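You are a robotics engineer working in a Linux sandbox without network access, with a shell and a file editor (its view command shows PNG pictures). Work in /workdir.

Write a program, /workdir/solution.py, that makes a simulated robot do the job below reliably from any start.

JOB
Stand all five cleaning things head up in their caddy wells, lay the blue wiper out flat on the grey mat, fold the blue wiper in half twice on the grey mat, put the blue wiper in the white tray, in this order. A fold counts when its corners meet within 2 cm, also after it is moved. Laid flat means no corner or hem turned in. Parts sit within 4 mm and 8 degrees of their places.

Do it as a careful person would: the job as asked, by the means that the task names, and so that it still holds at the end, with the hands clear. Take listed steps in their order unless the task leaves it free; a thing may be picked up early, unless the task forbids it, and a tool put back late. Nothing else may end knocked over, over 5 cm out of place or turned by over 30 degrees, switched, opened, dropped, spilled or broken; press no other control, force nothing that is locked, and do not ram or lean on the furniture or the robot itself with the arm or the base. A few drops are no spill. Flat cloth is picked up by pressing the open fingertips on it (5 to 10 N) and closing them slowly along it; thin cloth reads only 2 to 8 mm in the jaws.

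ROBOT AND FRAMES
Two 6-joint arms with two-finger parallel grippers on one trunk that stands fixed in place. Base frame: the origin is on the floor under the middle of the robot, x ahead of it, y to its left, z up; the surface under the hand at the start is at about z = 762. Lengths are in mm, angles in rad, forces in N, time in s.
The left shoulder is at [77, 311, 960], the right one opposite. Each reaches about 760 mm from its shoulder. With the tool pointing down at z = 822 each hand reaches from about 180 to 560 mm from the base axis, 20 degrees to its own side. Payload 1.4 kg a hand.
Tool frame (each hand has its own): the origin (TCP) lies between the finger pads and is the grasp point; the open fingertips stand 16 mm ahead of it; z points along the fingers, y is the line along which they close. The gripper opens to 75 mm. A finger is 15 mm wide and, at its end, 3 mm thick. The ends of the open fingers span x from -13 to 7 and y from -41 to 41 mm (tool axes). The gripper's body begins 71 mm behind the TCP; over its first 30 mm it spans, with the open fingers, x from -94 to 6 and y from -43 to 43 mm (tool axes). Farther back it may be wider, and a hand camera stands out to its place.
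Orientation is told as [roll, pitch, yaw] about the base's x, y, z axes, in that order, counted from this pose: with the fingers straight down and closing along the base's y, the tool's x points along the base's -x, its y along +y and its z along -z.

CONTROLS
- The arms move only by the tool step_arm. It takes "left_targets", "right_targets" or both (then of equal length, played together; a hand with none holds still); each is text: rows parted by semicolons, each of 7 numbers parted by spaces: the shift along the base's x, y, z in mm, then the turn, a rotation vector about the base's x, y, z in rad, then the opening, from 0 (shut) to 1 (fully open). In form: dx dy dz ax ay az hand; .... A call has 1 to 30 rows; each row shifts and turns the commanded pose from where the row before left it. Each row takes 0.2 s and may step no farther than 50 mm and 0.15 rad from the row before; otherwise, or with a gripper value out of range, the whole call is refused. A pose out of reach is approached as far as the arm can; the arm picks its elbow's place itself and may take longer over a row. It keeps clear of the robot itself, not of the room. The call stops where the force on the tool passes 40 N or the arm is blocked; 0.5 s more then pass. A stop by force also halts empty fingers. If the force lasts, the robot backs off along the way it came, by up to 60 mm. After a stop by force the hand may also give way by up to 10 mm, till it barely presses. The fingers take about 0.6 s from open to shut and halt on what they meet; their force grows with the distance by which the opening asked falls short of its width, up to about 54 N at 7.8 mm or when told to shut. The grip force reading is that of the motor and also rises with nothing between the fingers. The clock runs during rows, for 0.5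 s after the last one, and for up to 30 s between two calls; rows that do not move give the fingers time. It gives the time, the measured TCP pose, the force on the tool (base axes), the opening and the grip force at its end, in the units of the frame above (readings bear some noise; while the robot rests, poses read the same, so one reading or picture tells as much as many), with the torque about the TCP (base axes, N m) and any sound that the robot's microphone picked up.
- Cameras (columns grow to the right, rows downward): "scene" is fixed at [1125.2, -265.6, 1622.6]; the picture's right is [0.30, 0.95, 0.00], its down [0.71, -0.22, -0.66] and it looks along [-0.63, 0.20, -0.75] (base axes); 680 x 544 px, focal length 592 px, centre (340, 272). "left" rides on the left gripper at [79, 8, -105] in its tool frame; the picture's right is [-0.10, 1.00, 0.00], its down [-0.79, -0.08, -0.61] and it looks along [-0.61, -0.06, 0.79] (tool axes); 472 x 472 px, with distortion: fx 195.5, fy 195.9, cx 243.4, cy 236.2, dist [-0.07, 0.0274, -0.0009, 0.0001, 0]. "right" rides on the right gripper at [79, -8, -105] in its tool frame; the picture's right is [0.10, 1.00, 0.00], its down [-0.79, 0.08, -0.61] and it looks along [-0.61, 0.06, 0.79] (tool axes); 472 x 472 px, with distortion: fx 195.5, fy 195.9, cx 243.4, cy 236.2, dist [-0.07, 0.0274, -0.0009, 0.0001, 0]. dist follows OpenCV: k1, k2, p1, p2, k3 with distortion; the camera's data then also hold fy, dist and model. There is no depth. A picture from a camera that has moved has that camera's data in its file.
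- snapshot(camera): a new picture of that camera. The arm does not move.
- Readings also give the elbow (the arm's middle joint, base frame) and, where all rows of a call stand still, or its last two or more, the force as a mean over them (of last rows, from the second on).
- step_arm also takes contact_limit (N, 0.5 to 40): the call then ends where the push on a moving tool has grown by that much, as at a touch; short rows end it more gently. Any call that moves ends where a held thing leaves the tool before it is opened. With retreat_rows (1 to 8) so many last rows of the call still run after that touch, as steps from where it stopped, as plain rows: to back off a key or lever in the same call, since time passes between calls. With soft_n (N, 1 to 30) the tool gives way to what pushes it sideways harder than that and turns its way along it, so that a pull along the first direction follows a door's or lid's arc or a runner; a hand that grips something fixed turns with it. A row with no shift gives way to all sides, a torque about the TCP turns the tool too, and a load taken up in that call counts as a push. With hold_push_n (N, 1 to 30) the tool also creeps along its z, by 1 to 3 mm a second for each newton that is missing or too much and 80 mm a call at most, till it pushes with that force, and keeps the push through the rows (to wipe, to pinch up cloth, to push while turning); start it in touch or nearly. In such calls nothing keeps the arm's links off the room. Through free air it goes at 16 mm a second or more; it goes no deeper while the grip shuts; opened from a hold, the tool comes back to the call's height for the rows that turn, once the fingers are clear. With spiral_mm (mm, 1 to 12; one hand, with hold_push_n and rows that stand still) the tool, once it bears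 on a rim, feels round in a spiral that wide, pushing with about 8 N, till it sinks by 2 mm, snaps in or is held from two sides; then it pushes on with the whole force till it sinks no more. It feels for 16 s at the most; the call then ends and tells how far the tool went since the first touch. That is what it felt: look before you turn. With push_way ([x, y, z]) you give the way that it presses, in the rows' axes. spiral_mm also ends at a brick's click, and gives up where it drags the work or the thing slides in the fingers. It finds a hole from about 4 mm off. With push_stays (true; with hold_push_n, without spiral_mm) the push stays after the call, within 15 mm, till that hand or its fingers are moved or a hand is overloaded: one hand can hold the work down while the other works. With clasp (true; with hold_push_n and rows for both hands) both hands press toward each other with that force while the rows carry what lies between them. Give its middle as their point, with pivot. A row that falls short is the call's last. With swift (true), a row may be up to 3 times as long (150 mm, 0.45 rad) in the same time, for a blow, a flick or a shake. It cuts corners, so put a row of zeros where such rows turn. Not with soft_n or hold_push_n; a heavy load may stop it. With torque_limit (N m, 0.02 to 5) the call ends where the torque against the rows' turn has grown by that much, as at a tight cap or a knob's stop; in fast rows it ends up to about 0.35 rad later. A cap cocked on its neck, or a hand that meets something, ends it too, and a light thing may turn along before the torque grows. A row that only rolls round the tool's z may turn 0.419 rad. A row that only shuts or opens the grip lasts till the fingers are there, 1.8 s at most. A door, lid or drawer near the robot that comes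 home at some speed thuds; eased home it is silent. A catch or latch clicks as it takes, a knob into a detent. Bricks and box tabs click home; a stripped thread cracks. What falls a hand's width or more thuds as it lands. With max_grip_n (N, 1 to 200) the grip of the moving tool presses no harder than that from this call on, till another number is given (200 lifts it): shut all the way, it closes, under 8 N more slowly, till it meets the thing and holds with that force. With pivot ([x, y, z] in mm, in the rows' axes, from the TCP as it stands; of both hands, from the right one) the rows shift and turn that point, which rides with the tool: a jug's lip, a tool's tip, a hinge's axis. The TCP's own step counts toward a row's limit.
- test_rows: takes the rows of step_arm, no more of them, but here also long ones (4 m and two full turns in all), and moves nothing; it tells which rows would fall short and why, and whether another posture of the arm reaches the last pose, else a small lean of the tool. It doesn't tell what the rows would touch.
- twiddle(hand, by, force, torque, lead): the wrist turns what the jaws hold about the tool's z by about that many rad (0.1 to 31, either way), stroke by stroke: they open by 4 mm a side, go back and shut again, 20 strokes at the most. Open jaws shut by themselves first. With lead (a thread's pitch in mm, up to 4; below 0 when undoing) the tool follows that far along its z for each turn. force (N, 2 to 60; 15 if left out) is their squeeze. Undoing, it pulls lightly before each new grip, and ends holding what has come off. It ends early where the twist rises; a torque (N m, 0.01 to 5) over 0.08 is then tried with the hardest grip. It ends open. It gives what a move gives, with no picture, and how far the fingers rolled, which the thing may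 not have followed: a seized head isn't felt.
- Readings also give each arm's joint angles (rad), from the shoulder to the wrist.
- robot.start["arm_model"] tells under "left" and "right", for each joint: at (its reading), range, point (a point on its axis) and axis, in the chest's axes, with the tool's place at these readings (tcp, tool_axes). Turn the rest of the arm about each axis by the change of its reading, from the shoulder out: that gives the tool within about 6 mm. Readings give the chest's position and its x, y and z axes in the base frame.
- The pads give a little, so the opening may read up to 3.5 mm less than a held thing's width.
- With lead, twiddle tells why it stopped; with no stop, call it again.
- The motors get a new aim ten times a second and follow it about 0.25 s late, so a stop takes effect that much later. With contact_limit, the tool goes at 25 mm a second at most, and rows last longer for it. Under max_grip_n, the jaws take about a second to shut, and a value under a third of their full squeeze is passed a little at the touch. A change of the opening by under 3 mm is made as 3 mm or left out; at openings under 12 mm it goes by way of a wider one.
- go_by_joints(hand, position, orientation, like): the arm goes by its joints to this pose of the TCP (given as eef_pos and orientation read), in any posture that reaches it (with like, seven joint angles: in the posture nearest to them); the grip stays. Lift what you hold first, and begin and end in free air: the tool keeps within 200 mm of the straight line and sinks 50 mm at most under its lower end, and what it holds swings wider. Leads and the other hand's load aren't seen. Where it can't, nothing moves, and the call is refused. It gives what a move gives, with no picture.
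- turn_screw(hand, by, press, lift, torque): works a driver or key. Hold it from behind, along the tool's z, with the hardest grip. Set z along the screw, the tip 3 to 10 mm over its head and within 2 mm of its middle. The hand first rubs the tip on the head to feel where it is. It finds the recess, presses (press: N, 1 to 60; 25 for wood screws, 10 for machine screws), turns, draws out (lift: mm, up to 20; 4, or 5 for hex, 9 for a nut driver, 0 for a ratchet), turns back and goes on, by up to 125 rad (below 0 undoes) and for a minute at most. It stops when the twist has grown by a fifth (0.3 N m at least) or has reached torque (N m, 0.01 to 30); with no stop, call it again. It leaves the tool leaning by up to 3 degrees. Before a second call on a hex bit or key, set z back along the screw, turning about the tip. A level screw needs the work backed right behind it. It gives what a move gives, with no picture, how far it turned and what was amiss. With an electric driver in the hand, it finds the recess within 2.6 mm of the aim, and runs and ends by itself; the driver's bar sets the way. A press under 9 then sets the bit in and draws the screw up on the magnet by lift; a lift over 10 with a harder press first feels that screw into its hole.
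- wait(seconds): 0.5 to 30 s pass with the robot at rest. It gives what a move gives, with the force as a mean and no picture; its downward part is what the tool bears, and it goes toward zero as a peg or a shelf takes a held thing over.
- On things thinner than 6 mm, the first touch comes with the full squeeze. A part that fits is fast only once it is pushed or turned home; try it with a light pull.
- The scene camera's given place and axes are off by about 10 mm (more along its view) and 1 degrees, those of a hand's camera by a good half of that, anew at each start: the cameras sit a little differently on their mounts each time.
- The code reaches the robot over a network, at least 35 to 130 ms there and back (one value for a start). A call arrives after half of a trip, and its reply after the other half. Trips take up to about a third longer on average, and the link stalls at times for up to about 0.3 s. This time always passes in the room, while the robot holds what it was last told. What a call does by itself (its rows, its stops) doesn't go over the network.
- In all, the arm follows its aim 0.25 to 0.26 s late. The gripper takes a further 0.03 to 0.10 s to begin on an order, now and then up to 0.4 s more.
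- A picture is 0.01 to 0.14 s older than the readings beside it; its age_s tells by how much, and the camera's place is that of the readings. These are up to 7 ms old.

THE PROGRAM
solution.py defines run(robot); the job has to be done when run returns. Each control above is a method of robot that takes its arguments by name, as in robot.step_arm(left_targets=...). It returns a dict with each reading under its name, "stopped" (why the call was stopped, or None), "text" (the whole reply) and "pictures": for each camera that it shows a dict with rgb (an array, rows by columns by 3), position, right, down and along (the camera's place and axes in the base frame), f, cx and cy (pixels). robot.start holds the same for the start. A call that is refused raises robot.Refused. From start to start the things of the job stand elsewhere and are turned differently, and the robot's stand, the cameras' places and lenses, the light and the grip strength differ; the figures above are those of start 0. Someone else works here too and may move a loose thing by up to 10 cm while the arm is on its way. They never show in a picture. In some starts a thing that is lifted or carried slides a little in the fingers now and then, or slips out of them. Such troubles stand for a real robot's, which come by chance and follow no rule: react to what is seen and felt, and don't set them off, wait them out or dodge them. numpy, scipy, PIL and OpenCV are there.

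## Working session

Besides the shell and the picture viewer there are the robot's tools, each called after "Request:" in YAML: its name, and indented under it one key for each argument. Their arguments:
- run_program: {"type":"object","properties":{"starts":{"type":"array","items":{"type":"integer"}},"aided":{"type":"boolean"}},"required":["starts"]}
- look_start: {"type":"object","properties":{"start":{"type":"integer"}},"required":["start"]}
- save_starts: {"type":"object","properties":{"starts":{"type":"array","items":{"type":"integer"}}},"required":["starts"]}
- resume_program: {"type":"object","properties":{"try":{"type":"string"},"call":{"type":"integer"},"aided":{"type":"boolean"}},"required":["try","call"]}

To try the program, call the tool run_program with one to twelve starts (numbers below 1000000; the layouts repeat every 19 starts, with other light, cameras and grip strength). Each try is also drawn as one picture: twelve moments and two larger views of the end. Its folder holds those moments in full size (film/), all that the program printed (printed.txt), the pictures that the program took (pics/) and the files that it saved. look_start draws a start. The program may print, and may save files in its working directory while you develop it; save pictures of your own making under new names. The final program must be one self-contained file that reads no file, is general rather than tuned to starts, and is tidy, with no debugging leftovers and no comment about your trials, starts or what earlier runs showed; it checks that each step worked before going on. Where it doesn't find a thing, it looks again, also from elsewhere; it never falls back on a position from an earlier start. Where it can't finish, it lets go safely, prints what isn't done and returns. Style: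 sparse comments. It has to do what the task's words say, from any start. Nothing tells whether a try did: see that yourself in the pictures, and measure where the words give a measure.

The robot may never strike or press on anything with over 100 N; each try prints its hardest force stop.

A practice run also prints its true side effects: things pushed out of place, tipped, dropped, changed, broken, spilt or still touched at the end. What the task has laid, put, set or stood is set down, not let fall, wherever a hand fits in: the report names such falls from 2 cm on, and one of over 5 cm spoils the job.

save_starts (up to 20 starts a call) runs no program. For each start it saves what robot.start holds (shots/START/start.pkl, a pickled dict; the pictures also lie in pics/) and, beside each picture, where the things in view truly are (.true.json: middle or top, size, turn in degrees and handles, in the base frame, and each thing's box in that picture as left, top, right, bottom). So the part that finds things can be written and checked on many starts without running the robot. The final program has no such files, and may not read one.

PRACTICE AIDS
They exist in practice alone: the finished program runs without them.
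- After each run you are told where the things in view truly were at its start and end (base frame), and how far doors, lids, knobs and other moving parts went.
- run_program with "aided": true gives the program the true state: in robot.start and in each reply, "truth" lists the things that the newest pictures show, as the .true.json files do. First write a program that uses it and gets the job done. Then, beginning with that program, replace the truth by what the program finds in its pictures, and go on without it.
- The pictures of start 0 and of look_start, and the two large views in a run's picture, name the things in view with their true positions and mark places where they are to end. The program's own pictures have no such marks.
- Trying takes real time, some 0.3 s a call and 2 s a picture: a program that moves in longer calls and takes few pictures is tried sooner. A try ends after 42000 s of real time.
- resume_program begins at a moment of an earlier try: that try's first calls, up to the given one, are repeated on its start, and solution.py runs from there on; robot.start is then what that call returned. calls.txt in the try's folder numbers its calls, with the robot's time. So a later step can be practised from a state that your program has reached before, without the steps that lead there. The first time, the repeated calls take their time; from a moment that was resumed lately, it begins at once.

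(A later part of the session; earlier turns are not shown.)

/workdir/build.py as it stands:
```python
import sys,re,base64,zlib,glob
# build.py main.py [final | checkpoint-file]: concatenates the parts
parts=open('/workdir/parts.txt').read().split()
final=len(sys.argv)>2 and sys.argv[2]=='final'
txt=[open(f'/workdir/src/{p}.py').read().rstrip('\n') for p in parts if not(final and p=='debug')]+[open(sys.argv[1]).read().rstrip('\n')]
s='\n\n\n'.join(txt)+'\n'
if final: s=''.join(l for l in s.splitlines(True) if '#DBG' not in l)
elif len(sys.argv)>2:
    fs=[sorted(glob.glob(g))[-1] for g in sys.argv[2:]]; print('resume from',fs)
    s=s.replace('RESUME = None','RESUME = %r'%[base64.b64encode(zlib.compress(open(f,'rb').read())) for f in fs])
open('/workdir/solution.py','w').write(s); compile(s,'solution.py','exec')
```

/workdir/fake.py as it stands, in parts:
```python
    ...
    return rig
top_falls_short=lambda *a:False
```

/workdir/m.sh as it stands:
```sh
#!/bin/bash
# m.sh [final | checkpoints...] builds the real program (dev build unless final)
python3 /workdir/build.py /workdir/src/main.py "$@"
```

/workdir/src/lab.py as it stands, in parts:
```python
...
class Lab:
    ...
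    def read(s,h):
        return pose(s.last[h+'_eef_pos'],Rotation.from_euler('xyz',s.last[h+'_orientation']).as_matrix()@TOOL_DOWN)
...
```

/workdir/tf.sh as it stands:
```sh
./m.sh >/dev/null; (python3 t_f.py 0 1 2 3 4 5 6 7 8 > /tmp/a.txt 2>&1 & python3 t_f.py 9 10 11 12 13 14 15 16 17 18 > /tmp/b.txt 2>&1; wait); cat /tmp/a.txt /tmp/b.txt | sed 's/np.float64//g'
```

```bash
cd /workdir && grep -n "top_falls_short" *.py | grep -v solution | cut -c1-150; sed -i 's/top_falls_short/shadows/g' t_f.py fake.py; ./tf.sh 2>&1 | tail -22 | cut -c1-200
```

```text
fake.py:60:top_falls_short=lambda *a:False
t_21.py:4:for o in P: top_falls_short(view_of(o['close']),o['q']+(o['z']+1.5-MAT_TOP)*Z)
0 ok [455. -50.] [(0.2, (364.0), (21.0)), ['course 1.15 back 0 x -66 22']] ['TE scoop 0.39 0.85', '.] 1 -38 0.85 0.95'] [1, ['plough', 'clamp', 'grip'], 'tray'] (35, 'l', 'down')
1 ok [ 455. -100.] [(0.1, (350.0), (15.0)), ['course 1.15 back 0 x -65 23']] ['TE scoop 0.39 0.85', '] -3 -38 0.85 0.65'] [9, ['<module>', 'put_away', 'carry'], 'tray'] (39, 'r', 'down')
2 ok [405. -50.] [(0.2, (364.0), (21.0)), ['course 1.15 back 0 x -66 22']] ['OTE scoop 0.39 1.0', '.78] 4 -39 1.0 1.1'] [-3, ['plough', 'slide', 'move'], 'tray'] (35, 'l', 'down')
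3 ok [405.  50.] [(0.1, (350.0), (15.0)), ['course 1.15 back 50 x -64 2']] ['OTE scoop 0.39 1.0', '38] 0 -38 1.0 1.05'] [10, ['<module>', 'put_away', 'carry'], 'tray'] (40, 'r', 'down')
4 ok [505.  50.] [(0.1, (374.0), (15.0)), ['course 1.15 back 60 x -64 2']] ['TE scoop 0.39 0.85', '8] -2 -39 0.85 0.9'] [8, ['<module>', 'put_away', 'carry'], 'tray'] (63, 'r', 'down')
5 ok [505.   0.] [(0.1, (374.0), (15.0)), ['course 1.15 back 10 x -64 2']] ['TE scoop 0.39 0.85', '.] 1 -38 0.85 0.95'] [8, ['<module>', 'put_away', 'carry'], 'tray'] (62, 'r', 'down')
6 ok [405.   0.] [(0.1, (374.0), (25.0)), ['course 1.15 back 20 x -64 2']] ['OTE scoop 0.39 1.0', '7] -2 -38 1.0 1.05'] [1, ['plough', 'clamp', 'grip'], 'tray'] (62, 'r', 'down')
7 ok [405. 100.] [(0.2, (390.0), (21.0)), ['course 1.15 back 120 x -64 ']] ['OTE scoop 0.39 1.0', '18] -8 -38 1.0 1.0'] [1, ['plough', 'clamp', 'grip'], 'tray'] (58, 'l', 'down')
8 ok [455.  50.] [(0.1, (374.0), (15.0)), ['course 1.15 back 60 x -64 2']] ['OTE scoop 0.39 1.0', '19] 1 -39 1.0 1.05'] [3, ['plough', 'clamp', 'grip'], 'tray'] (62, 'r', 'down')
9 ok [455. 100.] [(0.1, (374.0), (15.0)), ['course 1.15 back 120 x -64 ']] ['TE scoop 0.39 1.15', '19] 1 -39 1.15 1.2'] [0, ['fold_again', 'plough', 'clamp'], 'tray'] (40, 'r', 'hang')
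10 ok [455.   0.] [(0.1, (374.0), (25.0)), ['course 1.15 back 20 x -64 2']] ['TE scoop 0.39 0.85', '] -1 -40 0.85 0.95'] [2, ['plough', 'clamp', 'grip'], 'tray'] (62, 'r', 'down')
11 ok [405.   0.] [(0.1, (374.0), (15.0)), ['course 1.15 back 10 x -64 2']] ['TE scoop 0.39 0.85', '6] -2 -38 0.85 0.9'] [1, ['plough', 'clamp', 'grip'], 'tray'] (62, 'r', 'down')
12 ok [405.  50.] [(0.1, (350.0), (25.0)), ['course 1.15 back 60 x -64 2']] ['OTE scoop 0.39 1.0', '14] -5 -38 1.0 1.1'] [1, ['plough', 'clamp', 'grip'], 'tray'] (40, 'r', 'down')
13 ok [505.   0.] [(0.1, (374.0), (15.0)), ['course 1.15 back 10 x -64 2']] ['TE scoop 0.39 0.85', '91] 6 -39 0.85 0.9'] [8, ['<module>', 'put_away', 'carry'], 'tray'] (62, 'r', 'down')
14 ok [405.  50.] [(0.1, (350.0), (25.0)), ['course 1.15 back 60 x -64 2']] ['TE scoop 0.39 1.15', '19] 0 -39 1.15 1.2'] [1, ['plough', 'clamp', 'grip'], 'tray'] (40, 'r', 'down')
15 ok [455.  50.] [(0.1, (374.0), (15.0)), ['course 1.15 back 60 x -64 2']] ['TE scoop 0.39 0.85', '1] 0 -40 0.85 0.95'] [8, ['<module>', 'put_away', 'carry'], 'tray'] (63, 'r', 'down')
16 ok [ 505. -100.] [(0.1, (374.0), (15.0)), ['course 1.15 back 0 x -65 23']] ['TE scoop 0.39 0.85', '.] 1 -38 0.85 0.75'] [7, ['<module>', 'put_away', 'carry'], 'tray'] (62, 'r', 'down')
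17 ok [405. -50.] [(0.1, (350.0), (25.0)), ['course 1.15 back 0 x -65 23']] ['TE scoop 0.39 0.85', '] -5 -39 0.85 0.85'] [1, ['plough', 'clamp', 'grip'], 'tray'] (39, 'r', 'down')
18 ok [ 455. -100.] [(0.1, (350.0), (15.0)), ['course 1.15 back 0 x -65 23']] ['TE scoop 0.39 0.85', '.7] 4 -38 0.85 0.9'] [8, ['<module>', 'put_away', 'carry'], 'tray'] (39, 'r', 'down')
```

```bash
cd /workdir && ./m.sh final && wc solution.py && (python3 -m pyflakes solution.py || true) && grep -n "STATE\|log(\|LOG\|judge\|truth\|checkpoint\|late()\|RESUME\|pickle\|open(" solution.py | grep -v "np.log" ; python3 - <<'E'
import ast,builtins,re
src=open('/workdir/solution.py').read(); t=ast.parse(src)
names={n.id for n in ast.walk(t) if isinstance(n,ast.Name) and isinstance(n.ctx,ast.Load)}
defs={n.id for n in ast.walk(t) if isinstance(n,ast.Name) and not isinstance(n.ctx,ast.Load)}|{n.name for n in ast.walk(t) if isinstance(n,(ast.FunctionDef,ast.ClassDef))}|{n.arg for n in ast.walk(t) if isinstance(n,ast.arg)}|{(a.asname or a.name) for n in ast.walk(t) if isinstance(n,(ast.Import,ast.ImportFrom)) for a in n.names}|{n.name for n in ast.walk(t) if isinstance(n,ast.ExceptHandler)}
print('undefined',names-defs-set(dir(builtins)))
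attrs={n.attr for n in ast.walk(t) if isinstance(n,ast.Attribute) and isinstance(n.ctx,ast.Load)}
print('unused',defs-names-attrs)
print('unused attrs',{n.attr for n in ast.walk(t) if isinstance(n,ast.Attribute) and not isinstance(n.ctx,ast.Load)}-attrs)
for f in ast.walk(t):
    if isinstance(f,ast.FunctionDef):
        st={n.id for n in ast.walk(f) if isinstance(n,ast.Name) and isinstance(n.ctx,ast.Store)}|{a.arg for a in f.args.args}
        ld={n.id for n in ast.walk(f) if isinstance(n,ast.Name) and not isinstance(n.ctx,ast.Store)}
        u=st-ld-{'_','self'}
        if u: print(f.name,u)
print(sorted(len(l) for l in src.split('\n'))[-8:], sum(len(l)>140 for l in src.split('\n')))
print(len(re.findall(r'^\s*#',src,re.M)), src.count('"""')//2, src.count('\n\n\n\n'))
E
```

```text
  2601  17311 138788 solution.py
172:# Ranges of log(red / green), log(blue / green) and brightness, where the mat reads (140, 140, 140).
undefined set()
unused {None, '_'}
unused attrs set()
[147, 148, 148, 149, 150, 153, 156, 158] 15
27 131 0
python3.13: No module named pyflakes
```

```bash
cd /workdir && ./m.sh final && cp -r src old/src_145 && cp solution.py old/final_145.py && grep -c DBG solution.py; df -h /workdir | tail -1; du -sh runs
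```

```text
0
/dev/vda        252G  7.1G   75G   9% /
4.9G	runs
```

Request:
run_program:
  starts: [1000,1001,1002,1003,1004,1005,1006,1007,1008,1009,1010,1011]

```text
start 1000: the program ran to its end; ended at 863 s after 481 calls; force stops 0; side effects: none; picture: runs/145_start1000/film.png
truly, at the start (base frame, mm): cleaning caddy middle [523.0, 306.0, 778.0], turned 12.0 degrees; alcohol dispenser middle [367.0, 309.0, 806.0], turned -94.0 degrees; swab tube middle [335.0, 511.0, 803.0], turned 27.0 degrees; flux pen middle [207.0, 398.0, 767.0], turned 1.0 degrees; board brush middle [283.0, 380.0, 776.0], turned 1.0 degrees; cleaning gel bottle middle [511.0, 434.0, 804.0], turned -21.0 degrees; blue wiper middle [291.0, -291.0, 780.0], its own corners [[228.0, -257.0, 761.0], [277.0, -384.0, 767.0], [318.0, -355.0, 779.0], [305.0, -166.0, 761.0]], 27% lying open; grey mat top [405.0, 50.0, 762.0], turned -90.0 degrees; wiper tray top [582.0, -269.0, 764.0], turned -82.0 degrees; white tray middle [582.0, -269.0, 772.0], turned -82.0 degrees
truly, at the end (base frame, mm): cleaning caddy middle [522.0, 306.0, 778.0], turned 12.0 degrees; alcohol dispenser middle [447.0, 289.0, 812.0], turned 173.0 degrees; swab tube middle [498.0, 301.0, 809.0], turned -51.0 degrees; flux pen middle [535.0, 309.0, 826.0], turned 3.0 degrees; board brush middle [569.0, 315.0, 830.0], turned -168.0 degrees; cleaning gel bottle middle [606.0, 323.0, 810.0], turned -16.0 degrees; blue wiper middle [573.0, -262.0, 767.0], its own corners [[631.0, -184.0, 765.0], [632.0, -185.0, 765.0], [636.0, -182.0, 766.0], [632.0, -188.0, 768.0]], 26% lying open; grey mat top [405.0, 50.0, 762.0], turned -90.0 degrees; wiper tray top [582.0, -269.0, 764.0], turned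 -82.0 degrees; white tray middle [582.0, -269.0, 772.0], turned -82.0 degrees
Setback: the left arm was stopped on its way.
Setback: the hand can't bring the board brush to its place.
The job is done.

start 1001: the program ran to its end; ended at 1122 s after 574 calls; force stops 0; side effects: none; picture: runs/145_start1001/film.png
truly, at the start (base frame, mm): cleaning caddy middle [657.0, 316.0, 778.0], turned -65.0 degrees; alcohol dispenser middle [515.0, 245.0, 806.0], turned -79.0 degrees; swab tube middle [537.0, 345.0, 803.0], turned 89.0 degrees; flux pen middle [469.0, 361.0, 767.0], turned -5.0 degrees; board brush middle [380.0, 331.0, 776.0], turned -2.0 degrees; cleaning gel bottle middle [382.0, 481.0, 804.0], turned 139.0 degrees; blue wiper middle [385.0, -301.0, 778.0], its own corners [[336.0, -234.0, 761.0], [346.0, -344.0, 770.0], [442.0, -408.0, 760.0], [436.0, -193.0, 763.0]], 35% lying open; grey mat top [505.0, 0.0, 762.0], turned -90.0 degrees; wiper tray top [699.0, -325.0, 764.0], turned -97.0 degrees
truly, at the end (base frame, mm): cleaning caddy middle [656.0, 316.0, 778.0], turned -65.0 degrees; alcohol dispenser middle [624.0, 385.0, 812.0], turned -40.0 degrees; swab tube middle [646.0, 338.0, 809.0], turned 85.0 degrees; flux pen middle [662.0, 304.0, 826.0], turned 52.0 degrees; board brush middle [677.0, 273.0, 830.0], turned 115.0 degrees; cleaning gel bottle middle [693.0, 239.0, 810.0], turned 88.0 degrees; blue wiper middle [700.0, -306.0, 767.0], its own corners [[774.0, -246.0, 777.0], [779.0, -251.0, 772.0], [780.0, -250.0, 774.0], [775.0, -243.0, 771.0]], 26% lying open; grey mat top [505.0, 0.0, 762.0], turned -90.0 degrees; wiper tray top [699.0, -325.0, 764.0], turned -97.0 degrees; white tray middle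 [699.0, -325.0, 772.0], turned -97.0 degrees
Setback: the blue wiper hangs folded.
Setback: the fingers don't hold the blue wiper.
Setback: the blue wiper doesn't lie folded in the tray.
Setback: the blue wiper hangs folded.
The job is done.

start 1002: the program ran to its end; ended at 540 s after 318 calls; force stops 0; side effects: none; picture: runs/145_start1002/film.png
truly, at the start (base frame, mm): cleaning caddy middle [557.0, 334.0, 778.0], turned 179.0 degrees; alcohol dispenser middle [379.0, 301.0, 806.0], turned -99.0 degrees; swab tube middle [296.0, 476.0, 803.0], turned 164.0 degrees; flux pen middle [244.0, 369.0, 777.0], turned 177.0 degrees; board brush middle [286.0, 376.0, 776.0], turned 0.0 degrees; cleaning gel bottle middle [504.0, 455.0, 804.0], turned 35.0 degrees; blue wiper middle [306.0, -258.0, 781.0], its own corners [[251.0, -201.0, 763.0], [284.0, -330.0, 765.0], [308.0, -309.0, 803.0], [363.0, -161.0, 761.0]], 25% lying open; grey mat top [405.0, 50.0, 762.0], turned -90.0 degrees; wiper tray top [571.0, -282.0, 764.0], turned -89.0 degrees; white tray middle [571.0, -282.0, 772.0], turned -89.0 degrees
truly, at the end (base frame, mm): cleaning caddy middle [557.0, 334.0, 778.0], turned 179.0 degrees; alcohol dispenser middle [632.0, 332.0, 812.0], turned -100.0 degrees; swab tube middle [580.0, 335.0, 809.0], turned -168.0 degrees; board brush middle [508.0, 335.0, 830.0], turned -3.0 degrees; cleaning gel bottle middle [471.0, 336.0, 810.0], turned -110.0 degrees; blue wiper middle [306.0, -258.0, 781.0], its own corners [[251.0, -201.0, 763.0], [284.0, -330.0, 765.0], [308.0, -309.0, 803.0], [363.0, -161.0, 761.0]], 25% lying open; grey mat top [405.0, 50.0, 762.0], turned -90.0 degrees; wiper tray top [571.0, -282.0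, 764.0], turned -89.0 degrees; white tray middle [571.0, -282.0, 772.0], turned -89.0 degrees
Setback: the flux pen has slipped out of the fingers.
Setback: the left arm was stopped on its way.
Stopped: not in the caddy: flux pen.
Not done: standing the cleaning things in their wells; laying the blue wiper out flat; the first fold; the second fold; putting the blue wiper in the tray.

start 1003: the program ran to its end; ended at 670 s after 358 calls; force stops 0; side effects: none; picture: runs/145_start1003/film.png
truly, at the start (base frame, mm): cleaning caddy middle [617.0, 395.0, 778.0], turned 130.0 degrees; alcohol dispenser middle [475.0, 302.0, 806.0], turned 15.0 degrees; swab tube middle [408.0, 381.0, 803.0], turned -45.0 degrees; flux pen middle [239.0, 391.0, 768.0], turned -177.0 degrees; board brush middle [336.0, 376.0, 776.0], turned 0.0 degrees; cleaning gel bottle middle [382.0, 292.0, 804.0], turned -23.0 degrees; blue wiper middle [341.0, -324.0, 781.0], its own corners [[267.0, -277.0, 763.0], [292.0, -400.0, 771.0], [373.0, -373.0, 772.0], [370.0, -210.0, 761.0]], 28% lying open; grey mat top [455.0, 50.0, 762.0], turned -90.0 degrees; wiper tray top [669.0, -261.0, 764.0], turned -87.0 degrees
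truly, at the end (base frame, mm): cleaning caddy middle [611.0, 394.0, 778.0], turned 128.0 degrees; alcohol dispenser middle [658.0, 335.0, 812.0], turned 85.0 degrees; swab tube middle [625.0, 375.0, 809.0], turned -52.0 degrees; flux pen middle [601.0, 405.0, 826.0], turned -158.0 degrees; board brush middle [582.0, 432.0, 830.0], turned 128.0 degrees; cleaning gel bottle middle [556.0, 462.0, 810.0], turned 60.0 degrees; blue wiper middle [669.0, -238.0, 769.0], its own corners [[737.0, -173.0, 766.0], [730.0, -166.0, 766.0], [729.0, -162.0, 765.0], [737.0, -174.0, 767.0]], 25% lying open; grey mat top [455.0, 50.0, 762.0], turned -90.0 degrees; wiper tray top [669.0, -261.0, 764.0], turned -87.0 degrees; white tray middle [669.0, -261.0, 772.0], turned -87.0 degrees
The job is done.

start 1004: the program ran to its end; ended at 595 s after 321 calls; force stops 0; side effects: none; picture: runs/145_start1004/film.png
truly, at the start (base frame, mm): cleaning caddy middle [650.0, 264.0, 778.0], turned -40.0 degrees; alcohol dispenser middle [470.0, 150.0, 806.0], turned -97.0 degrees; swab tube middle [450.0, 335.0, 803.0], turned 86.0 degrees; flux pen middle [345.0, 228.0, 777.0], turned 0.0 degrees; board brush middle [386.0, 226.0, 776.0], turned 0.0 degrees; cleaning gel bottle middle [448.0, 217.0, 804.0], turned 139.0 degrees; blue wiper middle [395.0, -436.0, 780.0], its own corners [[340.0, -368.0, 761.0], [327.0, -489.0, 783.0], [388.0, -508.0, 766.0], [476.0, -382.0, 761.0]], 28% lying open; grey mat top [505.0, -100.0, 762.0], turned -90.0 degrees; wiper tray top [650.0, -425.0, 764.0], turned -90.0 degrees
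truly, at the end (base frame, mm): cleaning caddy middle [649.0, 264.0, 778.0], turned -40.0 degrees; alcohol dispenser middle [590.0, 313.0, 812.0], turned -107.0 degrees; swab tube middle [631.0, 279.0, 809.0], turned 16.0 degrees; flux pen middle [660.0, 255.0, 826.0], turned -20.0 degrees; board brush middle [685.0, 233.0, 830.0], turned 140.0 degrees; cleaning gel bottle middle [715.0, 207.0, 810.0], turned -170.0 degrees; blue wiper middle [646.0, -424.0, 767.0], its own corners [[728.0, -370.0, 768.0], [728.0, -369.0, 765.0], [728.0, -368.0, 766.0], [728.0, -368.0, 767.0]], 26% lying open; grey mat top [505.0, -100.0, 762.0], turned -90.0 degrees; wiper tray top [650.0, -426.0, 764.0], turned -90.0 degrees; white tray middle [650.0, -426.0, 772.0], turned -90.0 degrees
The job is done.

start 1005: the program ran to its end; ended at 298 s after 174 calls; force stops 0; side effects: none; picture: runs/145_start1005/film.png
truly, at the start (base frame, mm): cleaning caddy middle [456.0, 339.0, 778.0], turned 88.0 degrees; alcohol dispenser middle [394.0, 190.0, 806.0], turned -91.0 degrees; swab tube middle [284.0, 405.0, 803.0], turned 19.0 degrees; flux pen middle [245.0, 265.0, 777.0], turned 1.0 degrees; board brush middle [286.0, 276.0, 776.0], turned 0.0 degrees; cleaning gel bottle middle [368.0, 381.0, 804.0], turned -36.0 degrees; blue wiper middle [293.0, -407.0, 778.0], its own corners [[226.0, -347.0, 761.0], [225.0, -482.0, 761.0], [288.0, -470.0, 781.0], [393.0, -310.0, 761.0]], 30% lying open; grey mat top [405.0, -50.0, 762.0], turned -90.0 degrees; wiper tray top [588.0, -368.0, 764.0], turned -82.0 degrees; white plastic bag middle [631.0, 561.0, 788.0]; white tray middle [588.0, -368.0, 772.0], turned -82.0 degrees
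truly, at the end (base frame, mm): cleaning caddy middle [456.0, 339.0, 778.0], turned 88.0 degrees; alcohol dispenser middle [452.0, 262.0, 812.0], turned 117.0 degrees; swab tube middle [454.0, 315.0, 809.0], turned 106.0 degrees; flux pen middle [457.0, 353.0, 826.0], turned 54.0 degrees; board brush middle [287.0, 282.0, 779.0], turned 128.0 degrees; cleaning gel bottle middle [458.0, 425.0, 810.0], turned 40.0 degrees; blue wiper middle [293.0, -407.0, 778.0], its own corners [[226.0, -347.0, 761.0], [225.0, -482.0, 761.0], [288.0, -470.0, 781.0], [393.0, -310.0, 761.0]], 30% lying open; grey mat top [405.0, -50.0, 762.0], turned -90.0 degrees; wiper tray top [588.0, -368.0, 764.0], turned -82.0 degrees; white tray middle [588.0, -368.0, 772.0], turned -82.0 degrees
Setback: the left arm was stopped on its way.
Stopped: there is no room for the left arm.
Not done: standing the cleaning things in their wells; laying the blue wiper out flat; the first fold; the second fold; putting the blue wiper in the tray.

start 1006: the program ran to its end; ended at 445 s after 278 calls; force stops 0; side effects: none; picture: runs/145_start1006/film.png
truly, at the start (base frame, mm): cleaning caddy middle [602.0, 142.0, 778.0], turned 5.0 degrees; alcohol dispenser middle [447.0, 157.0, 806.0], turned -103.0 degrees; swab tube middle [250.0, 204.0, 803.0], turned 105.0 degrees; flux pen middle [294.0, 232.0, 777.0], turned 0.0 degrees; board brush middle [336.0, 226.0, 776.0], turned 0.0 degrees; cleaning gel bottle middle [555.0, 218.0, 804.0], turned -17.0 degrees; blue wiper middle [324.0, -412.0, 777.0], its own corners [[278.0, -359.0, 761.0], [263.0, -479.0, 793.0], [315.0, -481.0, 766.0], [412.0, -351.0, 761.0]], 29% lying open; grey mat top [455.0, -100.0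, 762.0], turned -90.0 degrees; wiper tray top [618.0, -421.0, 764.0], turned -95.0 degrees; white tray middle [618.0, -421.0, 772.0], turned -95.0 degrees; white plastic bag middle [681.0, 511.0, 788.0]
truly, at the end (base frame, mm): cleaning caddy middle [602.0, 142.0, 778.0], turned 5.0 degrees; alcohol dispenser middle [526.0, 135.0, 812.0], turned -67.0 degrees; swab tube middle [579.0, 140.0, 809.0], turned -159.0 degrees; flux pen middle [616.0, 143.0, 826.0], turned -20.0 degrees; board brush middle [622.0, 225.0, 785.0], turned 7.0 degrees; cleaning gel bottle middle [688.0, 150.0, 810.0], turned -86.0 degrees; blue wiper middle [324.0, -412.0, 777.0], its own corners [[278.0, -359.0, 761.0], [263.0, -479.0, 793.0], [315.0, -481.0, 766.0], [412.0, -351.0, 761.0]], 29% lying open; grey mat top [455.0, -100.0, 762.0], turned -90.0 degrees; wiper tray top [618.0, -421.0, 764.0], turned -95.0 degrees
Stopped: not in the caddy: board brush.
Not done: standing the cleaning things in their wells; laying the blue wiper out flat; the first fold; the second fold; putting the blue wiper in the tray.

start 1007: the program ran to its end; ended at 423 s after 265 calls; force stops 0; side effects: ck pen on the floor; picture: runs/145_start1007/film.png
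truly, at the start (base frame, mm): cleaning caddy middle [390.0, 441.0, 778.0], turned -166.0 degrees; alcohol dispenser middle [415.0, 205.0, 806.0], turned 11.0 degrees; swab tube middle [405.0, 326.0, 803.0], turned 45.0 degrees; flux pen middle [266.0, 281.0, 767.0], turned 1.0 degrees; board brush middle [335.0, 279.0, 776.0], turned 3.0 degrees; cleaning gel bottle middle [536.0, 252.0, 804.0], turned 68.0 degrees; blue wiper middle [355.0, -339.0, 783.0], its own corners [[290.0, -286.0, 769.0], [348.0, -405.0, 761.0], [368.0, -409.0, 761.0], [383.0, -223.0, 763.0]], 27% lying open; grey mat top [455.0, -50.0, 762.0], turned -90.0 degrees; wiper tray top [600.0, -375.0, 764.0], turned -90.0 degrees; white tray middle [600.0, -375.0, 772.0], turned -90.0 degrees
truly, at the end (base frame, mm): cleaning caddy middle [390.0, 441.0, 778.0], turned -166.0 degrees; alcohol dispenser middle [464.0, 459.0, 812.0], turned 85.0 degrees; swab tube middle [412.0, 447.0, 809.0], turned 134.0 degrees; board brush middle [343.0, 429.0, 830.0], turned -166.0 degrees; cleaning gel bottle middle [306.0, 419.0, 810.0], turned 113.0 degrees; blue wiper middle [355.0, -339.0, 783.0], its own corners [[290.0, -286.0, 769.0], [348.0, -405.0, 761.0], [368.0, -409.0, 761.0], [383.0, -223.0, 763.0]], 27% lying open; grey mat top [455.0, -50.0, 762.0], turned -90.0 degrees; wiper tray top [600.0, -375.0, 764.0], turned -90.0 degrees; white tray middle [600.0, -375.0, 772.0], turned -90.0 degrees
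Stopped: not in the caddy: flux pen.
Not done: standing the cleaning things in their wells; laying the blue wiper out flat; the first fold; the second fold; putting the blue wiper in the tray.

start 1008: the program ran to its end; ended at 1003 s after 519 calls; force stops 0; side effects: none; picture: runs/145_start1008/film.png
truly, at the start (base frame, mm): cleaning caddy middle [528.0, 207.0, 779.0], turned 106.0 degrees; alcohol dispenser middle [410.0, 150.0, 806.0], turned -85.0 degrees; swab tube middle [412.0, 240.0, 803.0], turned -127.0 degrees; flux pen middle [236.0, 288.0, 767.0], turned 164.0 degrees; board brush middle [334.0, 226.0, 776.0], turned 0.0 degrees; cleaning gel bottle middle [347.0, 129.0, 804.0], turned -113.0 degrees; blue wiper middle [314.0, -441.0, 784.0], its own corners [[269.0, -379.0, 762.0], [291.0, -492.0, 772.0], [319.0, -508.0, 761.0], [362.0, -343.0, 761.0]], 23% lying open; grey mat top [455.0, -100.0, 762.0], turned -90.0 degrees; wiper tray top [635.0, -425.0, 764.0], turned -83.0 degrees; white tray middle [635.0, -425.0, 772.0], turned -83.0 degrees
truly, at the end (base frame, mm): cleaning caddy middle [528.0, 207.0, 779.0], turned 106.0 degrees; alcohol dispenser middle [547.0, 135.0, 814.0], turned -159.0 degrees; swab tube middle [535.0, 185.0, 810.0], turned 171.0 degrees; flux pen middle [524.0, 222.0, 827.0], turned -106.0 degrees; board brush middle [514.0, 254.0, 831.0], turned 106.0 degrees; cleaning gel bottle middle [504.0, 291.0, 810.0], turned -173.0 degrees; blue wiper middle [636.0, -428.0, 768.0], its own corners [[713.0, -367.0, 768.0], [721.0, -373.0, 767.0], [718.0, -372.0, 765.0], [711.0, -372.0, 771.0]], 26% lying open; grey mat top [455.0, -100.0, 762.0], turned -90.0 degrees; wiper tray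 top [635.0, -425.0, 764.0], turned -83.0 degrees; white tray middle [635.0, -425.0, 772.0], turned -83.0 degrees
Setback: the blue wiper doesn't lie folded in the tray.
The job is done.

start 1009: the program ran to its end; ended at 606 s after 320 calls; force stops 0; side effects: none; picture: runs/145_start1009/film.png
truly, at the start (base frame, mm): cleaning caddy middle [511.0, 219.0, 779.0], turned 111.0 degrees; alcohol dispenser middle [398.0, 198.0, 806.0], turned 71.0 degrees; swab tube middle [390.0, 267.0, 803.0], turned -8.0 degrees; flux pen middle [243.0, 273.0, 777.0], turned -3.0 degrees; board brush middle [286.0, 275.0, 776.0], turned 0.0 degrees; cleaning gel bottle middle [275.0, 395.0, 804.0], turned 141.0 degrees; blue wiper middle [301.0, -392.0, 778.0], its own corners [[234.0, -342.0, 761.0], [266.0, -470.0, 788.0], [317.0, -462.0, 772.0], [351.0, -276.0, 761.0]], 30% lying open; grey mat top [405.0, -50.0, 762.0], turned -90.0 degrees; wiper tray top [571.0, -380.0, 764.0], turned -95.0 degrees; white plastic bag middle [631.0, 560.0, 788.0]
truly, at the end (base frame, mm): cleaning caddy middle [510.0, 219.0, 779.0], turned 111.0 degrees; alcohol dispenser middle [536.0, 149.0, 814.0], turned 5.0 degrees; swab tube middle [518.0, 197.0, 810.0], turned -46.0 degrees; flux pen middle [504.0, 233.0, 827.0], turned 77.0 degrees; board brush middle [492.0, 265.0, 831.0], turned 111.0 degrees; cleaning gel bottle middle [478.0, 300.0, 810.0], turned -61.0 degrees; blue wiper middle [569.0, -363.0, 767.0], its own corners [[647.0, -301.0, 767.0], [643.0, -296.0, 767.0], [642.0, -297.0, 765.0], [642.0, -304.0, 771.0]], 26% lying open; grey mat top [405.0, -50.0, 762.0], turned -90.0 degrees; wiper tray top [571.0, -380.0, 764.0], turned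 -95.0 degrees; white tray middle [571.0, -380.0, 772.0], turned -95.0 degrees; white plastic bag middle [631.0, 560.0, 788.0]
The job is done.

start 1010: the program ran to its end; ended at 889 s after 463 calls; force stops 0; side effects: none; picture: runs/145_start1010/film.png
truly, at the start (base frame, mm): cleaning caddy middle [514.0, 508.0, 778.0], turned 103.0 degrees; alcohol dispenser middle [524.0, 282.0, 806.0], turned -141.0 degrees; swab tube middle [413.0, 513.0, 803.0], turned -1.0 degrees; flux pen middle [347.0, 408.0, 767.0], turned 15.0 degrees; board brush middle [293.0, 379.0, 776.0], turned 3.0 degrees; cleaning gel bottle middle [409.0, 344.0, 804.0], turned 85.0 degrees; blue wiper middle [289.0, -260.0, 779.0], its own corners [[230.0, -208.0, 761.0], [260.0, -343.0, 761.0], [331.0, -325.0, 774.0], [337.0, -153.0, 761.0]], 27% lying open; grey mat top [405.0, 50.0, 762.0], turned -90.0 degrees; wiper tray top [628.0, -277.0, 764.0], turned -88.0 degrees
truly, at the end (base frame, mm): cleaning caddy middle [513.0, 508.0, 778.0], turned 104.0 degrees; alcohol dispenser middle [531.0, 433.0, 812.0], turned -127.0 degrees; swab tube middle [519.0, 485.0, 809.0], turned -2.0 degrees; flux pen middle [510.0, 521.0, 826.0], turned 99.0 degrees; board brush middle [503.0, 554.0, 830.0], turned 104.0 degrees; cleaning gel bottle middle [493.0, 591.0, 810.0], turned -157.0 degrees; blue wiper middle [619.0, -276.0, 767.0], its own corners [[688.0, -203.0, 767.0], [690.0, -205.0, 767.0], [688.0, -207.0, 765.0], [687.0, -207.0, 769.0]], 27% lying open; grey mat top [405.0, 50.0, 762.0], turned -90.0 degrees; wiper tray top [628.0, -277.0, 764.0], turned -88.0 degrees; white tray middle [628.0, -277.0, 772.0], turned -88.0 degrees
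Setback: the second fold came out askew.
The job is done.

start 1011: the program ran to its end; ended at 592 s after 321 calls; force stops 0; side effects: none; picture: runs/145_start1011/film.png
truly, at the start (base frame, mm): cleaning caddy middle [582.0, 373.0, 778.0], turned -88.0 degrees; alcohol dispenser middle [486.0, 301.0, 806.0], turned -71.0 degrees; swab tube middle [471.0, 513.0, 803.0], turned -132.0 degrees; flux pen middle [312.0, 366.0, 767.0], turned -5.0 degrees; board brush middle [386.0, 375.0, 776.0], turned 0.0 degrees; cleaning gel bottle middle [721.0, 378.0, 804.0], turned -149.0 degrees; blue wiper middle [402.0, -250.0, 780.0], its own corners [[353.0, -205.0, 762.0], [352.0, -314.0, 782.0], [437.0, -320.0, 772.0], [475.0, -178.0, 761.0]], 25% lying open; grey mat top [505.0, 50.0, 762.0], turned -90.0 degrees; wiper tray top [668.0, -267.0, 764.0], turned -86.0 degrees; white tray middle [668.0, -267.0, 772.0], turned -86.0 degrees
truly, at the end (base frame, mm): cleaning caddy middle [577.0, 373.0, 778.0], turned -87.0 degrees; alcohol dispenser middle [573.0, 448.0, 812.0], turned -41.0 degrees; swab tube middle [575.0, 397.0, 809.0], turned -130.0 degrees; flux pen middle [577.0, 358.0, 826.0], turned 75.0 degrees; board brush middle [580.0, 325.0, 830.0], turned 93.0 degrees; cleaning gel bottle middle [583.0, 287.0, 810.0], turned -117.0 degrees; blue wiper middle [657.0, -267.0, 767.0], its own corners [[723.0, -196.0, 765.0], [723.0, -195.0, 765.0], [725.0, -196.0, 766.0], [723.0, -197.0, 768.0]], 26% lying open; grey mat top [505.0, 50.0, 762.0], turned -90.0 degrees; wiper tray top [668.0, -267.0, 764.0], turned -86.0 degrees; white tray middle [668.0, -267.0, 772.0], turned -86.0 degrees
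The job is done.
```

```bash
cd /workdir && cat src/stow.py
```

```text
def upright_of(T):
    """The pose of a round thing with its spin taken out."""
    axis = T[:3, 2]
    across = unit(np.cross(Y, axis) if axis[2] > 0.7 else np.cross(Z, axis))
    return pose(T[:3, 3], np.c_[across, np.cross(axis, across), axis])


class Stower:
    """Finds the cleaning things and stands them in their wells with the left hand."""

    LOOKS = ((330, 480, 990, -0.9, 0.1), (300, 300, 1000, 0, 0), (330, 150, 990, 0.9, 0.1), (490, 360, 970, 0.2, 0.4))
    MORE_LOOKS = ((420, 560, 960, 0.3, 0.3), (590, 300, 950, 0, 0.7), (480, 80, 960, 0.3, 0.4), (300, 60, 980, -0.6, 0.1))

    def __init__(self, rig):
        self.rig, self.arm, self.solids = rig, rig.left, rig.solids
        self.held = self.taken = None

    def others(self, name):
        return [body for other, body in self.solids.items() if other not in (name, "rest", "tray")]

    def locate_caddy(self, views, *more):
        """Finds the caddy, or corrects its pose and that of the things in it."""
        old, others = self.solids.get("caddy"), self.others("caddy") + list(more)
        body = old and refitted(views, old, others, 0.6)
        if not old or body.share < 0.6:
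            left = FIELD[..., 1] > self.rig.mat.pose[1, 3] - 100
            boxes = likely_boxes(views, "slate", CADDY_HALF, TABLE + CADDY_TOP, np.arange(36) * np.pi / 36, left)
            boxes = [T for box in boxes for T in spun(box, FLIPS) if not old or T[:3, 0] @ old.pose[:3, 0] > 0]
            body = fitted(views, CADDY, boxes + [body.pose] if old else boxes, others, (10, 7, 4, 2, 2))
        compare(self.rig, "caddy", "caddy", body, body and old and (body.pose - old.pose)[:3, 3])  #DBG
        if not body or body.share < 0.4 or body.found < (20 if body.share > 0.8 else 30):
            return False
        for name in filter(self.seated, SHAPES):
            self.solids[name].pose = body.pose @ inv(old.pose) @ self.solids[name].pose
        self.solids["caddy"] = body
        return True

    def locate(self, views, name):
        """Looks for a thing where it was last seen, and else all over these pictures."""
        shape, others, old = SHAPES[name], self.others(name), self.solids.pop(name, None)
        known = refitted(views, old or Body(shape, seat(self.solids["caddy"], name)), others, 0.4)
        bodies = [known] * int(known.share > 0.22 and known.support > 0.22)
        stowed = bodies and norm(known.pose[:3, 3] - seat(self.solids["caddy"], name)[:3, 3]) < 6
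        if min(known.share, known.support) < (0.3 if stowed else 0.5):
            body = fitted(views, shape, likely_poses(views, name), others)
            bodies += [body] * bool(body and body.share > 0.38 and body.support > 0.35 and body.found > 35)
        compare(self.rig, "locate", name, max(bodies, key=merit) if bodies else known, "" if bodies else "LOST")  #DBG
        if bodies:
            self.note(name, max(bodies, key=merit))
        return bool(bodies)

    def note(self, name, body):
        if body.shape.round:
            body.pose = upright_of(body.pose)
        self.solids[name] = body
        if name == "board brush" and abs(body.pose[2, 2]) < 0.1 and abs(body.pose[2, 3] - TABLE - RAIL - 5) < 4:
            rest = pose(level(apply(body.pose, 56 * Z)) + TABLE * Z, rot(bearing(np.cross(Z, body.pose[:3, 2])) * Z))
            self.solids.setdefault("rest", Body(REST, rest @ pose(-19 * X)))

    def survey(self):
        rig, arm, views = self.rig, self.arm, []
        STATE["tag"] = "find"  #DBG
        for looks in (self.LOOKS, self.MORE_LOOKS):
            for x, y, z, yaw, lean in looks:
                rig.travel(arm, leaned(arm, tool_pose((x, y, z), yaw, lean, yaw))[0], 1.0)
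                views.append(rig.learn(arm) if len(arm.sightings) < 12 else rig.look(arm.side))
            views.append(rig.look("scene"))
            if self.locate_caddy(views) and all([self.locate(views, name) for name in SHAPES]):
                return
        if "caddy" not in self.solids:
            raise Trouble("the caddy isn't in sight")

    def seated(self, name):
        if name not in self.solids:
            return False
        off = inv(seat(self.solids["caddy"], name)) @ self.solids[name].pose
        return norm(off[:2, 3] + 45 * off[:2, 2]) < 5 and abs(off[2, 3]) < 5 and off[2, 2] > 0.98

    def confirm(self, views, name, surveyed):
        """Corrects a thing's pose by these pictures, which tell little about how far off a standing thing is."""
        body = refitted(views, self.solids[name], self.others(name), 0.5)
        newest = fitted(views[-1:], body.shape, [body.pose], self.others(name), (3, 2))
        if body.share < 0.3 or newest.found < 0.2 * newest.due - 3 or min(body.support, newest.support) < 0.2:
            raise Trouble(f"the {name} isn't where it was seen")
        change, sight = (body.pose - surveyed)[:3, 3], unit(body.pose[:3, 3] - views[-1].eye)
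        if surveyed[2, 2] > 0.7 and norm(change) < 12:
            body.pose = shifted(body.pose, (np.clip(change @ sight, -2.5, 2.5) - change @ sight) * sight)
        compare(self.rig, "confirm", name, body, "%.2f %.0f/%.0f" % (newest.support, newest.found, newest.due))  #DBG
        self.note(name, body)

    def descend(self, goal, heights, point=TIP):
        """Comes down in steps, each aimed beyond its goal by what the arm trailed in the one before; gives the last lag."""
        arm = self.arm
        lag = lambda: np.clip(apply(arm.aim, point) - apply(arm.pose, point), -12, 12)
        for height in heights:
            step = shifted(goal, height * Z)
            if not self.rig.move({arm: shifted(step, lag())}, 5) and norm(apply(arm.pose, point) - apply(step, point)) > 7:
                raise Trouble("the left hand was stopped")
        return lag()

    def take(self, move):
        rig, arm, name, shape = self.rig, self.arm, move.name, SHAPES[move.name]
        goal = lambda: self.solids[name].pose @ move.spin @ move.grasp
        surveyed = self.solids[name].pose
        width, top = width_in(shape, move.grasp), apply(surveyed, shape.length * Z)[2]
        centres, radii = arm.balls(goal())
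        near = max(top + 18 - tip_of(goal())[2], 40)
        STATE["tag"] = "hover"  #DBG
        high = TABLE + 140 - (centres[:-12, 2] - radii[:-12]).min()
        rig.travel(arm, leaned(arm, shifted(goal(), max(high, near + 20) * Z))[0], min(1.0, (width + WIDER) / 75))
        views = [rig.look(arm.side)]
        self.confirm(views, name, surveyed)
        rig.move({arm: leaned(arm, shifted(goal(), near * Z), margin=0.03)}, 20)
        views.append(rig.look(arm.side))
        self.confirm(views, name, surveyed)
        if not rig.allows({arm: [goal(), shifted(goal(), 20 * Z)]}, -3, skip=[name, "rest"]):
            raise Trouble(f"there is no room to take the {name}")
        self.descend(goal(), (near - 12, 14, 5, 0))
        log("at", arm.tip - tip_of(goal()), arm.force)  #DBG
        rig.grip({arm: 0.0}, 3, max_grip_n=SQUEEZE[name])
        log("gap", arm.gap - width)  #DBG
        if abs(arm.gap - width + 1.5) > 4.5:
            raise Trouble(f"the fingers missed the {name}")
        # The jaws centre the thing and set it square to them.
        off = twist_between(np.eye(4), inv(arm.pose) @ goal()) * vec(1, 0, 1, 0, 1, 0)
        self.hold(self.solids.pop(name).shape, nudged(np.eye(4), off) @ inv(move.grasp))
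        self.taken = arm.pose
        self.rise(70)

    def hold(self, shape, held):
        balls = filling(shape)
        self.held, self.arm.load = held, np.c_[apply(held, balls[:, :3]), balls[:, 3]]

    def check_hold(self, move):
        if self.arm.gap < 3:
            raise Trouble(f"the {move.name} has slipped out of the fingers")

    def in_hand(self, view, name):
        """Two fits of the held thing: where it was, and where it is if it fits much better slid down or swung round."""
        arm = self.arm

        def fit(slide, shift, turn, reaches):
            T, lever = arm.pose @ self.held @ pose(-slide * Z), np.kron(np.eye(2), arm.pose[:3, :3])
            lever[:3, 3:] = np.cross(arm.pose[:3, :3].T, T[:3, 3] - arm.tip).T
            body = Body(SHAPES[name], T, lever @ spread_of((shift, 0.7, shift), (0.7, turn, 0.7)) @ lever.T)
            align([view], [body], reaches, self.others(name))
            return body

        near = fit(0, 1.2, 1.5, (5, 3, 2, 2))
        if near.share > 0.72:
            return near, near
        far = max((fit(slide, 5, 12, (24, 16, 10, 6, 3, 2)[first:]) for slide in range(0, 50, 9) for first in (0, 3)), key=lambda body: body.found)
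        return near, far if far.share > 0.36 and far.found > 1.25 * near.found + 3 else near

    def sight(self, move):
        """Measures in one picture how the thing sits in the hand and where its well is."""
        view, foot = self.rig.look(self.arm.side), lambda thing: apply(inv(self.arm.pose), thing.pose[:3, 3])
        near, thing = self.in_hand(view, move.name)
        if norm(foot(thing) - foot(near)) > 8:
            # What lies behind the thing can pass for its foot, so a slide has to show from higher up as well.
            slid = foot(thing)
            self.rise(20)
            view = self.rig.look(self.arm.side)
            near, thing = self.in_hand(view, move.name)
            log("NOTE slid", (slid - foot(near)).round(), (foot(thing) - foot(near)).round())  #DBG
            thing = thing if norm(foot(thing) - slid) < 9 else near
        compare(self.rig, "sight0", move.name, thing, apply(inv(self.arm.pose), thing.pose[:3, 3]) - self.held[:3, 3], "due %.0f" % thing.due)  #DBG
        if thing.found < 0.15 * thing.due - 3:
            raise Trouble(f"the {move.name} doesn't sit in the hand as it should")
        self.taken = None
        self.hold(thing.shape, inv(self.arm.pose) @ thing.pose)
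        if move.home:
            in_view = match_outline(view, self.solids["caddy"], 2, [thing])
            views = [view] if in_view and in_view[-1] > 45 else [view, self.rig.look("scene")]
            if not self.locate_caddy(views, thing):
                raise Trouble("the caddy isn't where it was seen")

    def goal(self, move):
        return self.solids["caddy"].pose @ move.place @ inv(self.held)

    def bring(self, move):
        """Brings the thing over its place; gives the move, planned anew if the thing or the caddy has shifted too far."""
        rig, arm = self.rig, self.arm
        # At first there is room for a thing that has slid down on the way.
        for height in (48, 25, 25, 25, 25)[int(norm(level(self.goal(move)[:3, 3] - arm.pose[:3, 3])) < 20):]:
            before = self.goal(move)
            STATE["tag"] = "sight"  #DBG
            rig.travel(arm, leaned(arm, shifted(before, (DEPTH + height) * Z), margin=0.04)[0])
            self.check_hold(move)
            self.sight(move)
            if not rig.allows({arm: [self.goal(move), shifted(self.goal(move), (DEPTH + 15) * Z)]}, -2, skip=["caddy"]):
                move = self.replan(move.name, move.home)
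            elif height == 25 and norm(twist_between(before, self.goal(move)) * vec(1, 1, 1, 100, 100, 100)) < 5:
                return move
        raise Trouble(f"the hand can't bring the {move.name} to its place")

    def replan(self, name, home):
        stands = SHAPES[name].length < 100
        for targets in [None] if home else [free_places(self.rig, name, standing) for standing in (stands, not stands)]:
            move = Ways(self.rig, name, np.eye(4)[None], targets, grasp=inv(self.held)).best()
            if np.isfinite(move.cost):
                return move
        raise Trouble(f"the hand can't bring the {name} to its place")

    def enter(self, move, attempt):
        """Dips one edge of the foot into the well, draws it against the wall and rights the thing, pressing lightly."""
        rig, arm, shape, foot = self.rig, self.arm, SHAPES[move.name], self.held[:3, 3]
        mouth = shifted(self.goal(move) @ self.held, DEPTH * Z + 1.8 * np.sqrt(attempt) * heading(2.4 * attempt))
        radius = norm(shape.sections[0][2])
        angle = 0.8 / np.sqrt(radius)

        def tilted(way, part, ahead, up, force=np.zeros(3)):
            return arm.pushing(nudged(mouth, np.r_[ahead * way + up * Z, part * angle * np.cross(Z, way)]) @ inv(self.held), force, foot)

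        def ease(way):
            path = np.array([tilted(way, 1, -3, 15), tilted(way, 1, 0, -1, 1.5 * way - 2 * Z)])
            space = min(arm.chain.margin(arm.joints_for(path)).min() * 80, rig.clearance({arm: path}, skip=["caddy"]).min(), 6)
            return space - abs(abs(way @ path[0, :3, 1]) - attempt % 3 / 2) + 2 * min(arm.joints_for(path[0])[2], 1)

        way = max((heading(bearing(mouth[:3, 0]) + k * np.pi / 4) for k in range(1, 9, 1 if shape.round else 2)), key=ease)
        while angle > 0.1 and ease(way) < 2:
            angle *= 0.8
        lag = self.descend(tilted(way, 1, -3, radius * angle), (14, 8, 5, 3), foot)
        log("rim", apply(arm.pose, foot) - apply(tilted(way, 1, -3, radius * angle + 3), foot), "way", way, "%.1f ease %.1f angle %.2f" % (way @ arm.pose[:3, 1], ease(way), angle))  #DBG
        stops = [tilted(way, 1, -3, 0, -Z), tilted(way, 1, 0, -1, 1.5 * way - 2 * Z), tilted(way, 0.3, 0, -2, way - 3 * Z), tilted(way, 0, 0, -3, -2.5 * Z)]
        rig.move({arm: [shifted(T, lag) for T in stops]}, 6)
        log("in", apply(arm.pose, foot) - mouth[:3, 3], arm.force)  #DBG
        return apply(arm.pose, foot)[2] < mouth[2, 3] - 6

    def set_down(self, move):
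        rig, arm = self.rig, self.arm
        for attempt in range(9):
            move = self.bring(move)
            goal, foot = self.goal(move), self.held[:3, 3]
            short = lambda: apply(arm.pose, foot)[2] - apply(goal, foot)[2]
            if not move.home:
                self.descend(goal, (DEPTH, 16), foot)
                place = nudged(goal @ self.held, twist_between(arm.pose, arm.aim) * vec(0, 0, 0, 1, 1, 0))
                self.descend(place @ inv(self.held), (8, 3, -1, -3), foot)
                log("stood", np.degrees(twist_between(arm.pose, goal)[3:]))  #DBG
            elif self.enter(move, attempt):
                goal = shifted(goal, level(apply(arm.pose, foot) - apply(goal, foot)) / 2)
                rig.move({arm: [goal, arm.pushing(shifted(goal, -3 * Z), -2 * Z, foot)]}, 6)
                if short() > 3:
                    log("WIGGLE", short())  #DBG
                    rocked = [nudged(goal, np.r_[-3 * Z + 4 * heading(k * np.pi / 2) * (k < 6), 0, 0, 0]) for k in range(7)]
                    rig.move({arm: [arm.pushing(T, -4 * Z, foot) for T in rocked]}, 6)
            log("home", apply(arm.pose, foot) - apply(self.goal(move), foot), arm.force)  #DBG
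            self.check_hold(move)
            if short() < min(12 + 6 * attempt, 23) or not move.home:
                return self.release(move, self.goal(move) @ self.held)
            # A foot that meets the caddy too soon has slid down, or is farther from the camera than it seemed.
            early, sight = short() - DEPTH, foot - arm.mount[:3, 3]
            if early > 7:
                self.hold(SHAPES[move.name], self.held @ pose(-early * Z))
            elif early > 2:
                self.hold(SHAPES[move.name], shifted(self.held, -0.7 * early * sight / (arm.pose[2, :3] @ sight)))
            self.rise(max(25 - early, 25))
        raise Trouble(f"the {move.name} doesn't go into its well")

    def release(self, move, place):
        rig, arm, shape = self.rig, self.arm, SHAPES[move.name]
        rig.move({arm: arm.pose}, 6)
        rig.grip({arm: min(1.0, (max(arm.gap, width_in(shape, move.grasp)) + 8) / 75)}, max_grip_n=200)
        self.note(move.name, Body(shape, place))
        self.held, arm.load = None, np.zeros((0, 4))
        self.rise(max(apply(place, shape.length * Z)[2] + 20 - arm.tip[2], 40))

    def rise(self, height):
        start = self.arm.pose
        self.rig.play({self.arm: leaned(self.arm, between(start, shifted(start, height * Z), 6), margin=0.03)})

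    def let_go(self, move):
        """Sets the thing down on the mat, or where it was taken if its hold is unknown, and draws the hand clear."""
        rig, arm = self.rig, self.arm
        if self.held is not None and arm.gap > 3:
            self.rise(35)
            with suppress(Trouble):
                return self.set_down(self.replan(move.name, False))
        if self.held is not None and arm.gap > 3:
            log("LAST RESORT", why())  #DBG
            low = np.min(apply(arm.pose, arm.load[:, :3])[:, 2] - arm.load[:, 3]) - MAT_TOP
            goals = [shifted(arm.pose, level(T[:3, 3] - arm.tip) - low * Z) for T in free_places(rig, move.name, True)[::24]]
            goals = [goal for goal in goals if rig.allows({arm: [goal, shifted(goal, 60 * Z)]})]
            for goal in goals[:1] if self.taken is None else [self.taken]:
                with suppress(Trouble):
                    rig.travel(arm, shifted(goal, 60 * Z))
                    rig.move({arm: goal}, 5, contact_limit=12)
        if self.held is not None:
            self.release(move, arm.pose @ self.held)
        elif arm.opening < 0.1:
            self.release(move, self.solids[move.name].pose)

    def stow_all(self):
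        """Gives the names of the things that aren't in their wells at the end."""
        failed, idle, unseated = [], 0, lambda: [name for name in SHAPES if not self.seated(name)]
        for left in range(18, -1, -1):
            self.survey()
            checkpoint(self.rig, "found")  #DBG
            if not unseated() or not left or idle == 2:
                break
            idle += 1
            while names := [name for name in unseated() if name in self.solids]:
                move = plan_moves(self.rig, names, failed)[0]
                log("MOVE", move.name, move.home, "cost %.1f lean %.1f h%.0f" % (move.cost, np.arctan2(-move.grasp[2, 0], -move.grasp[2, 2]), tip_of(move.grasp)[2]), 'up %.0f' % move.place[2, 2])  #DBG
                if np.isinf(move.cost):
                    break
                idle = 0
                try:
                    self.take(move)
                    self.set_down(move)
                except Trouble as trouble:
                    print(f"Setback: {trouble}.")
                    log("TROUBLE", sys.exception(), why()); STATE["tag"] = "trouble"; self.rig.look("left"); self.rig.look("scene")  #DBG
                    failed.append(move)
                    self.let_go(move)
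                    break
                checkpoint(self.rig, "stowed")  #DBG
                if not move.home:
                    break
        return unseated()
```

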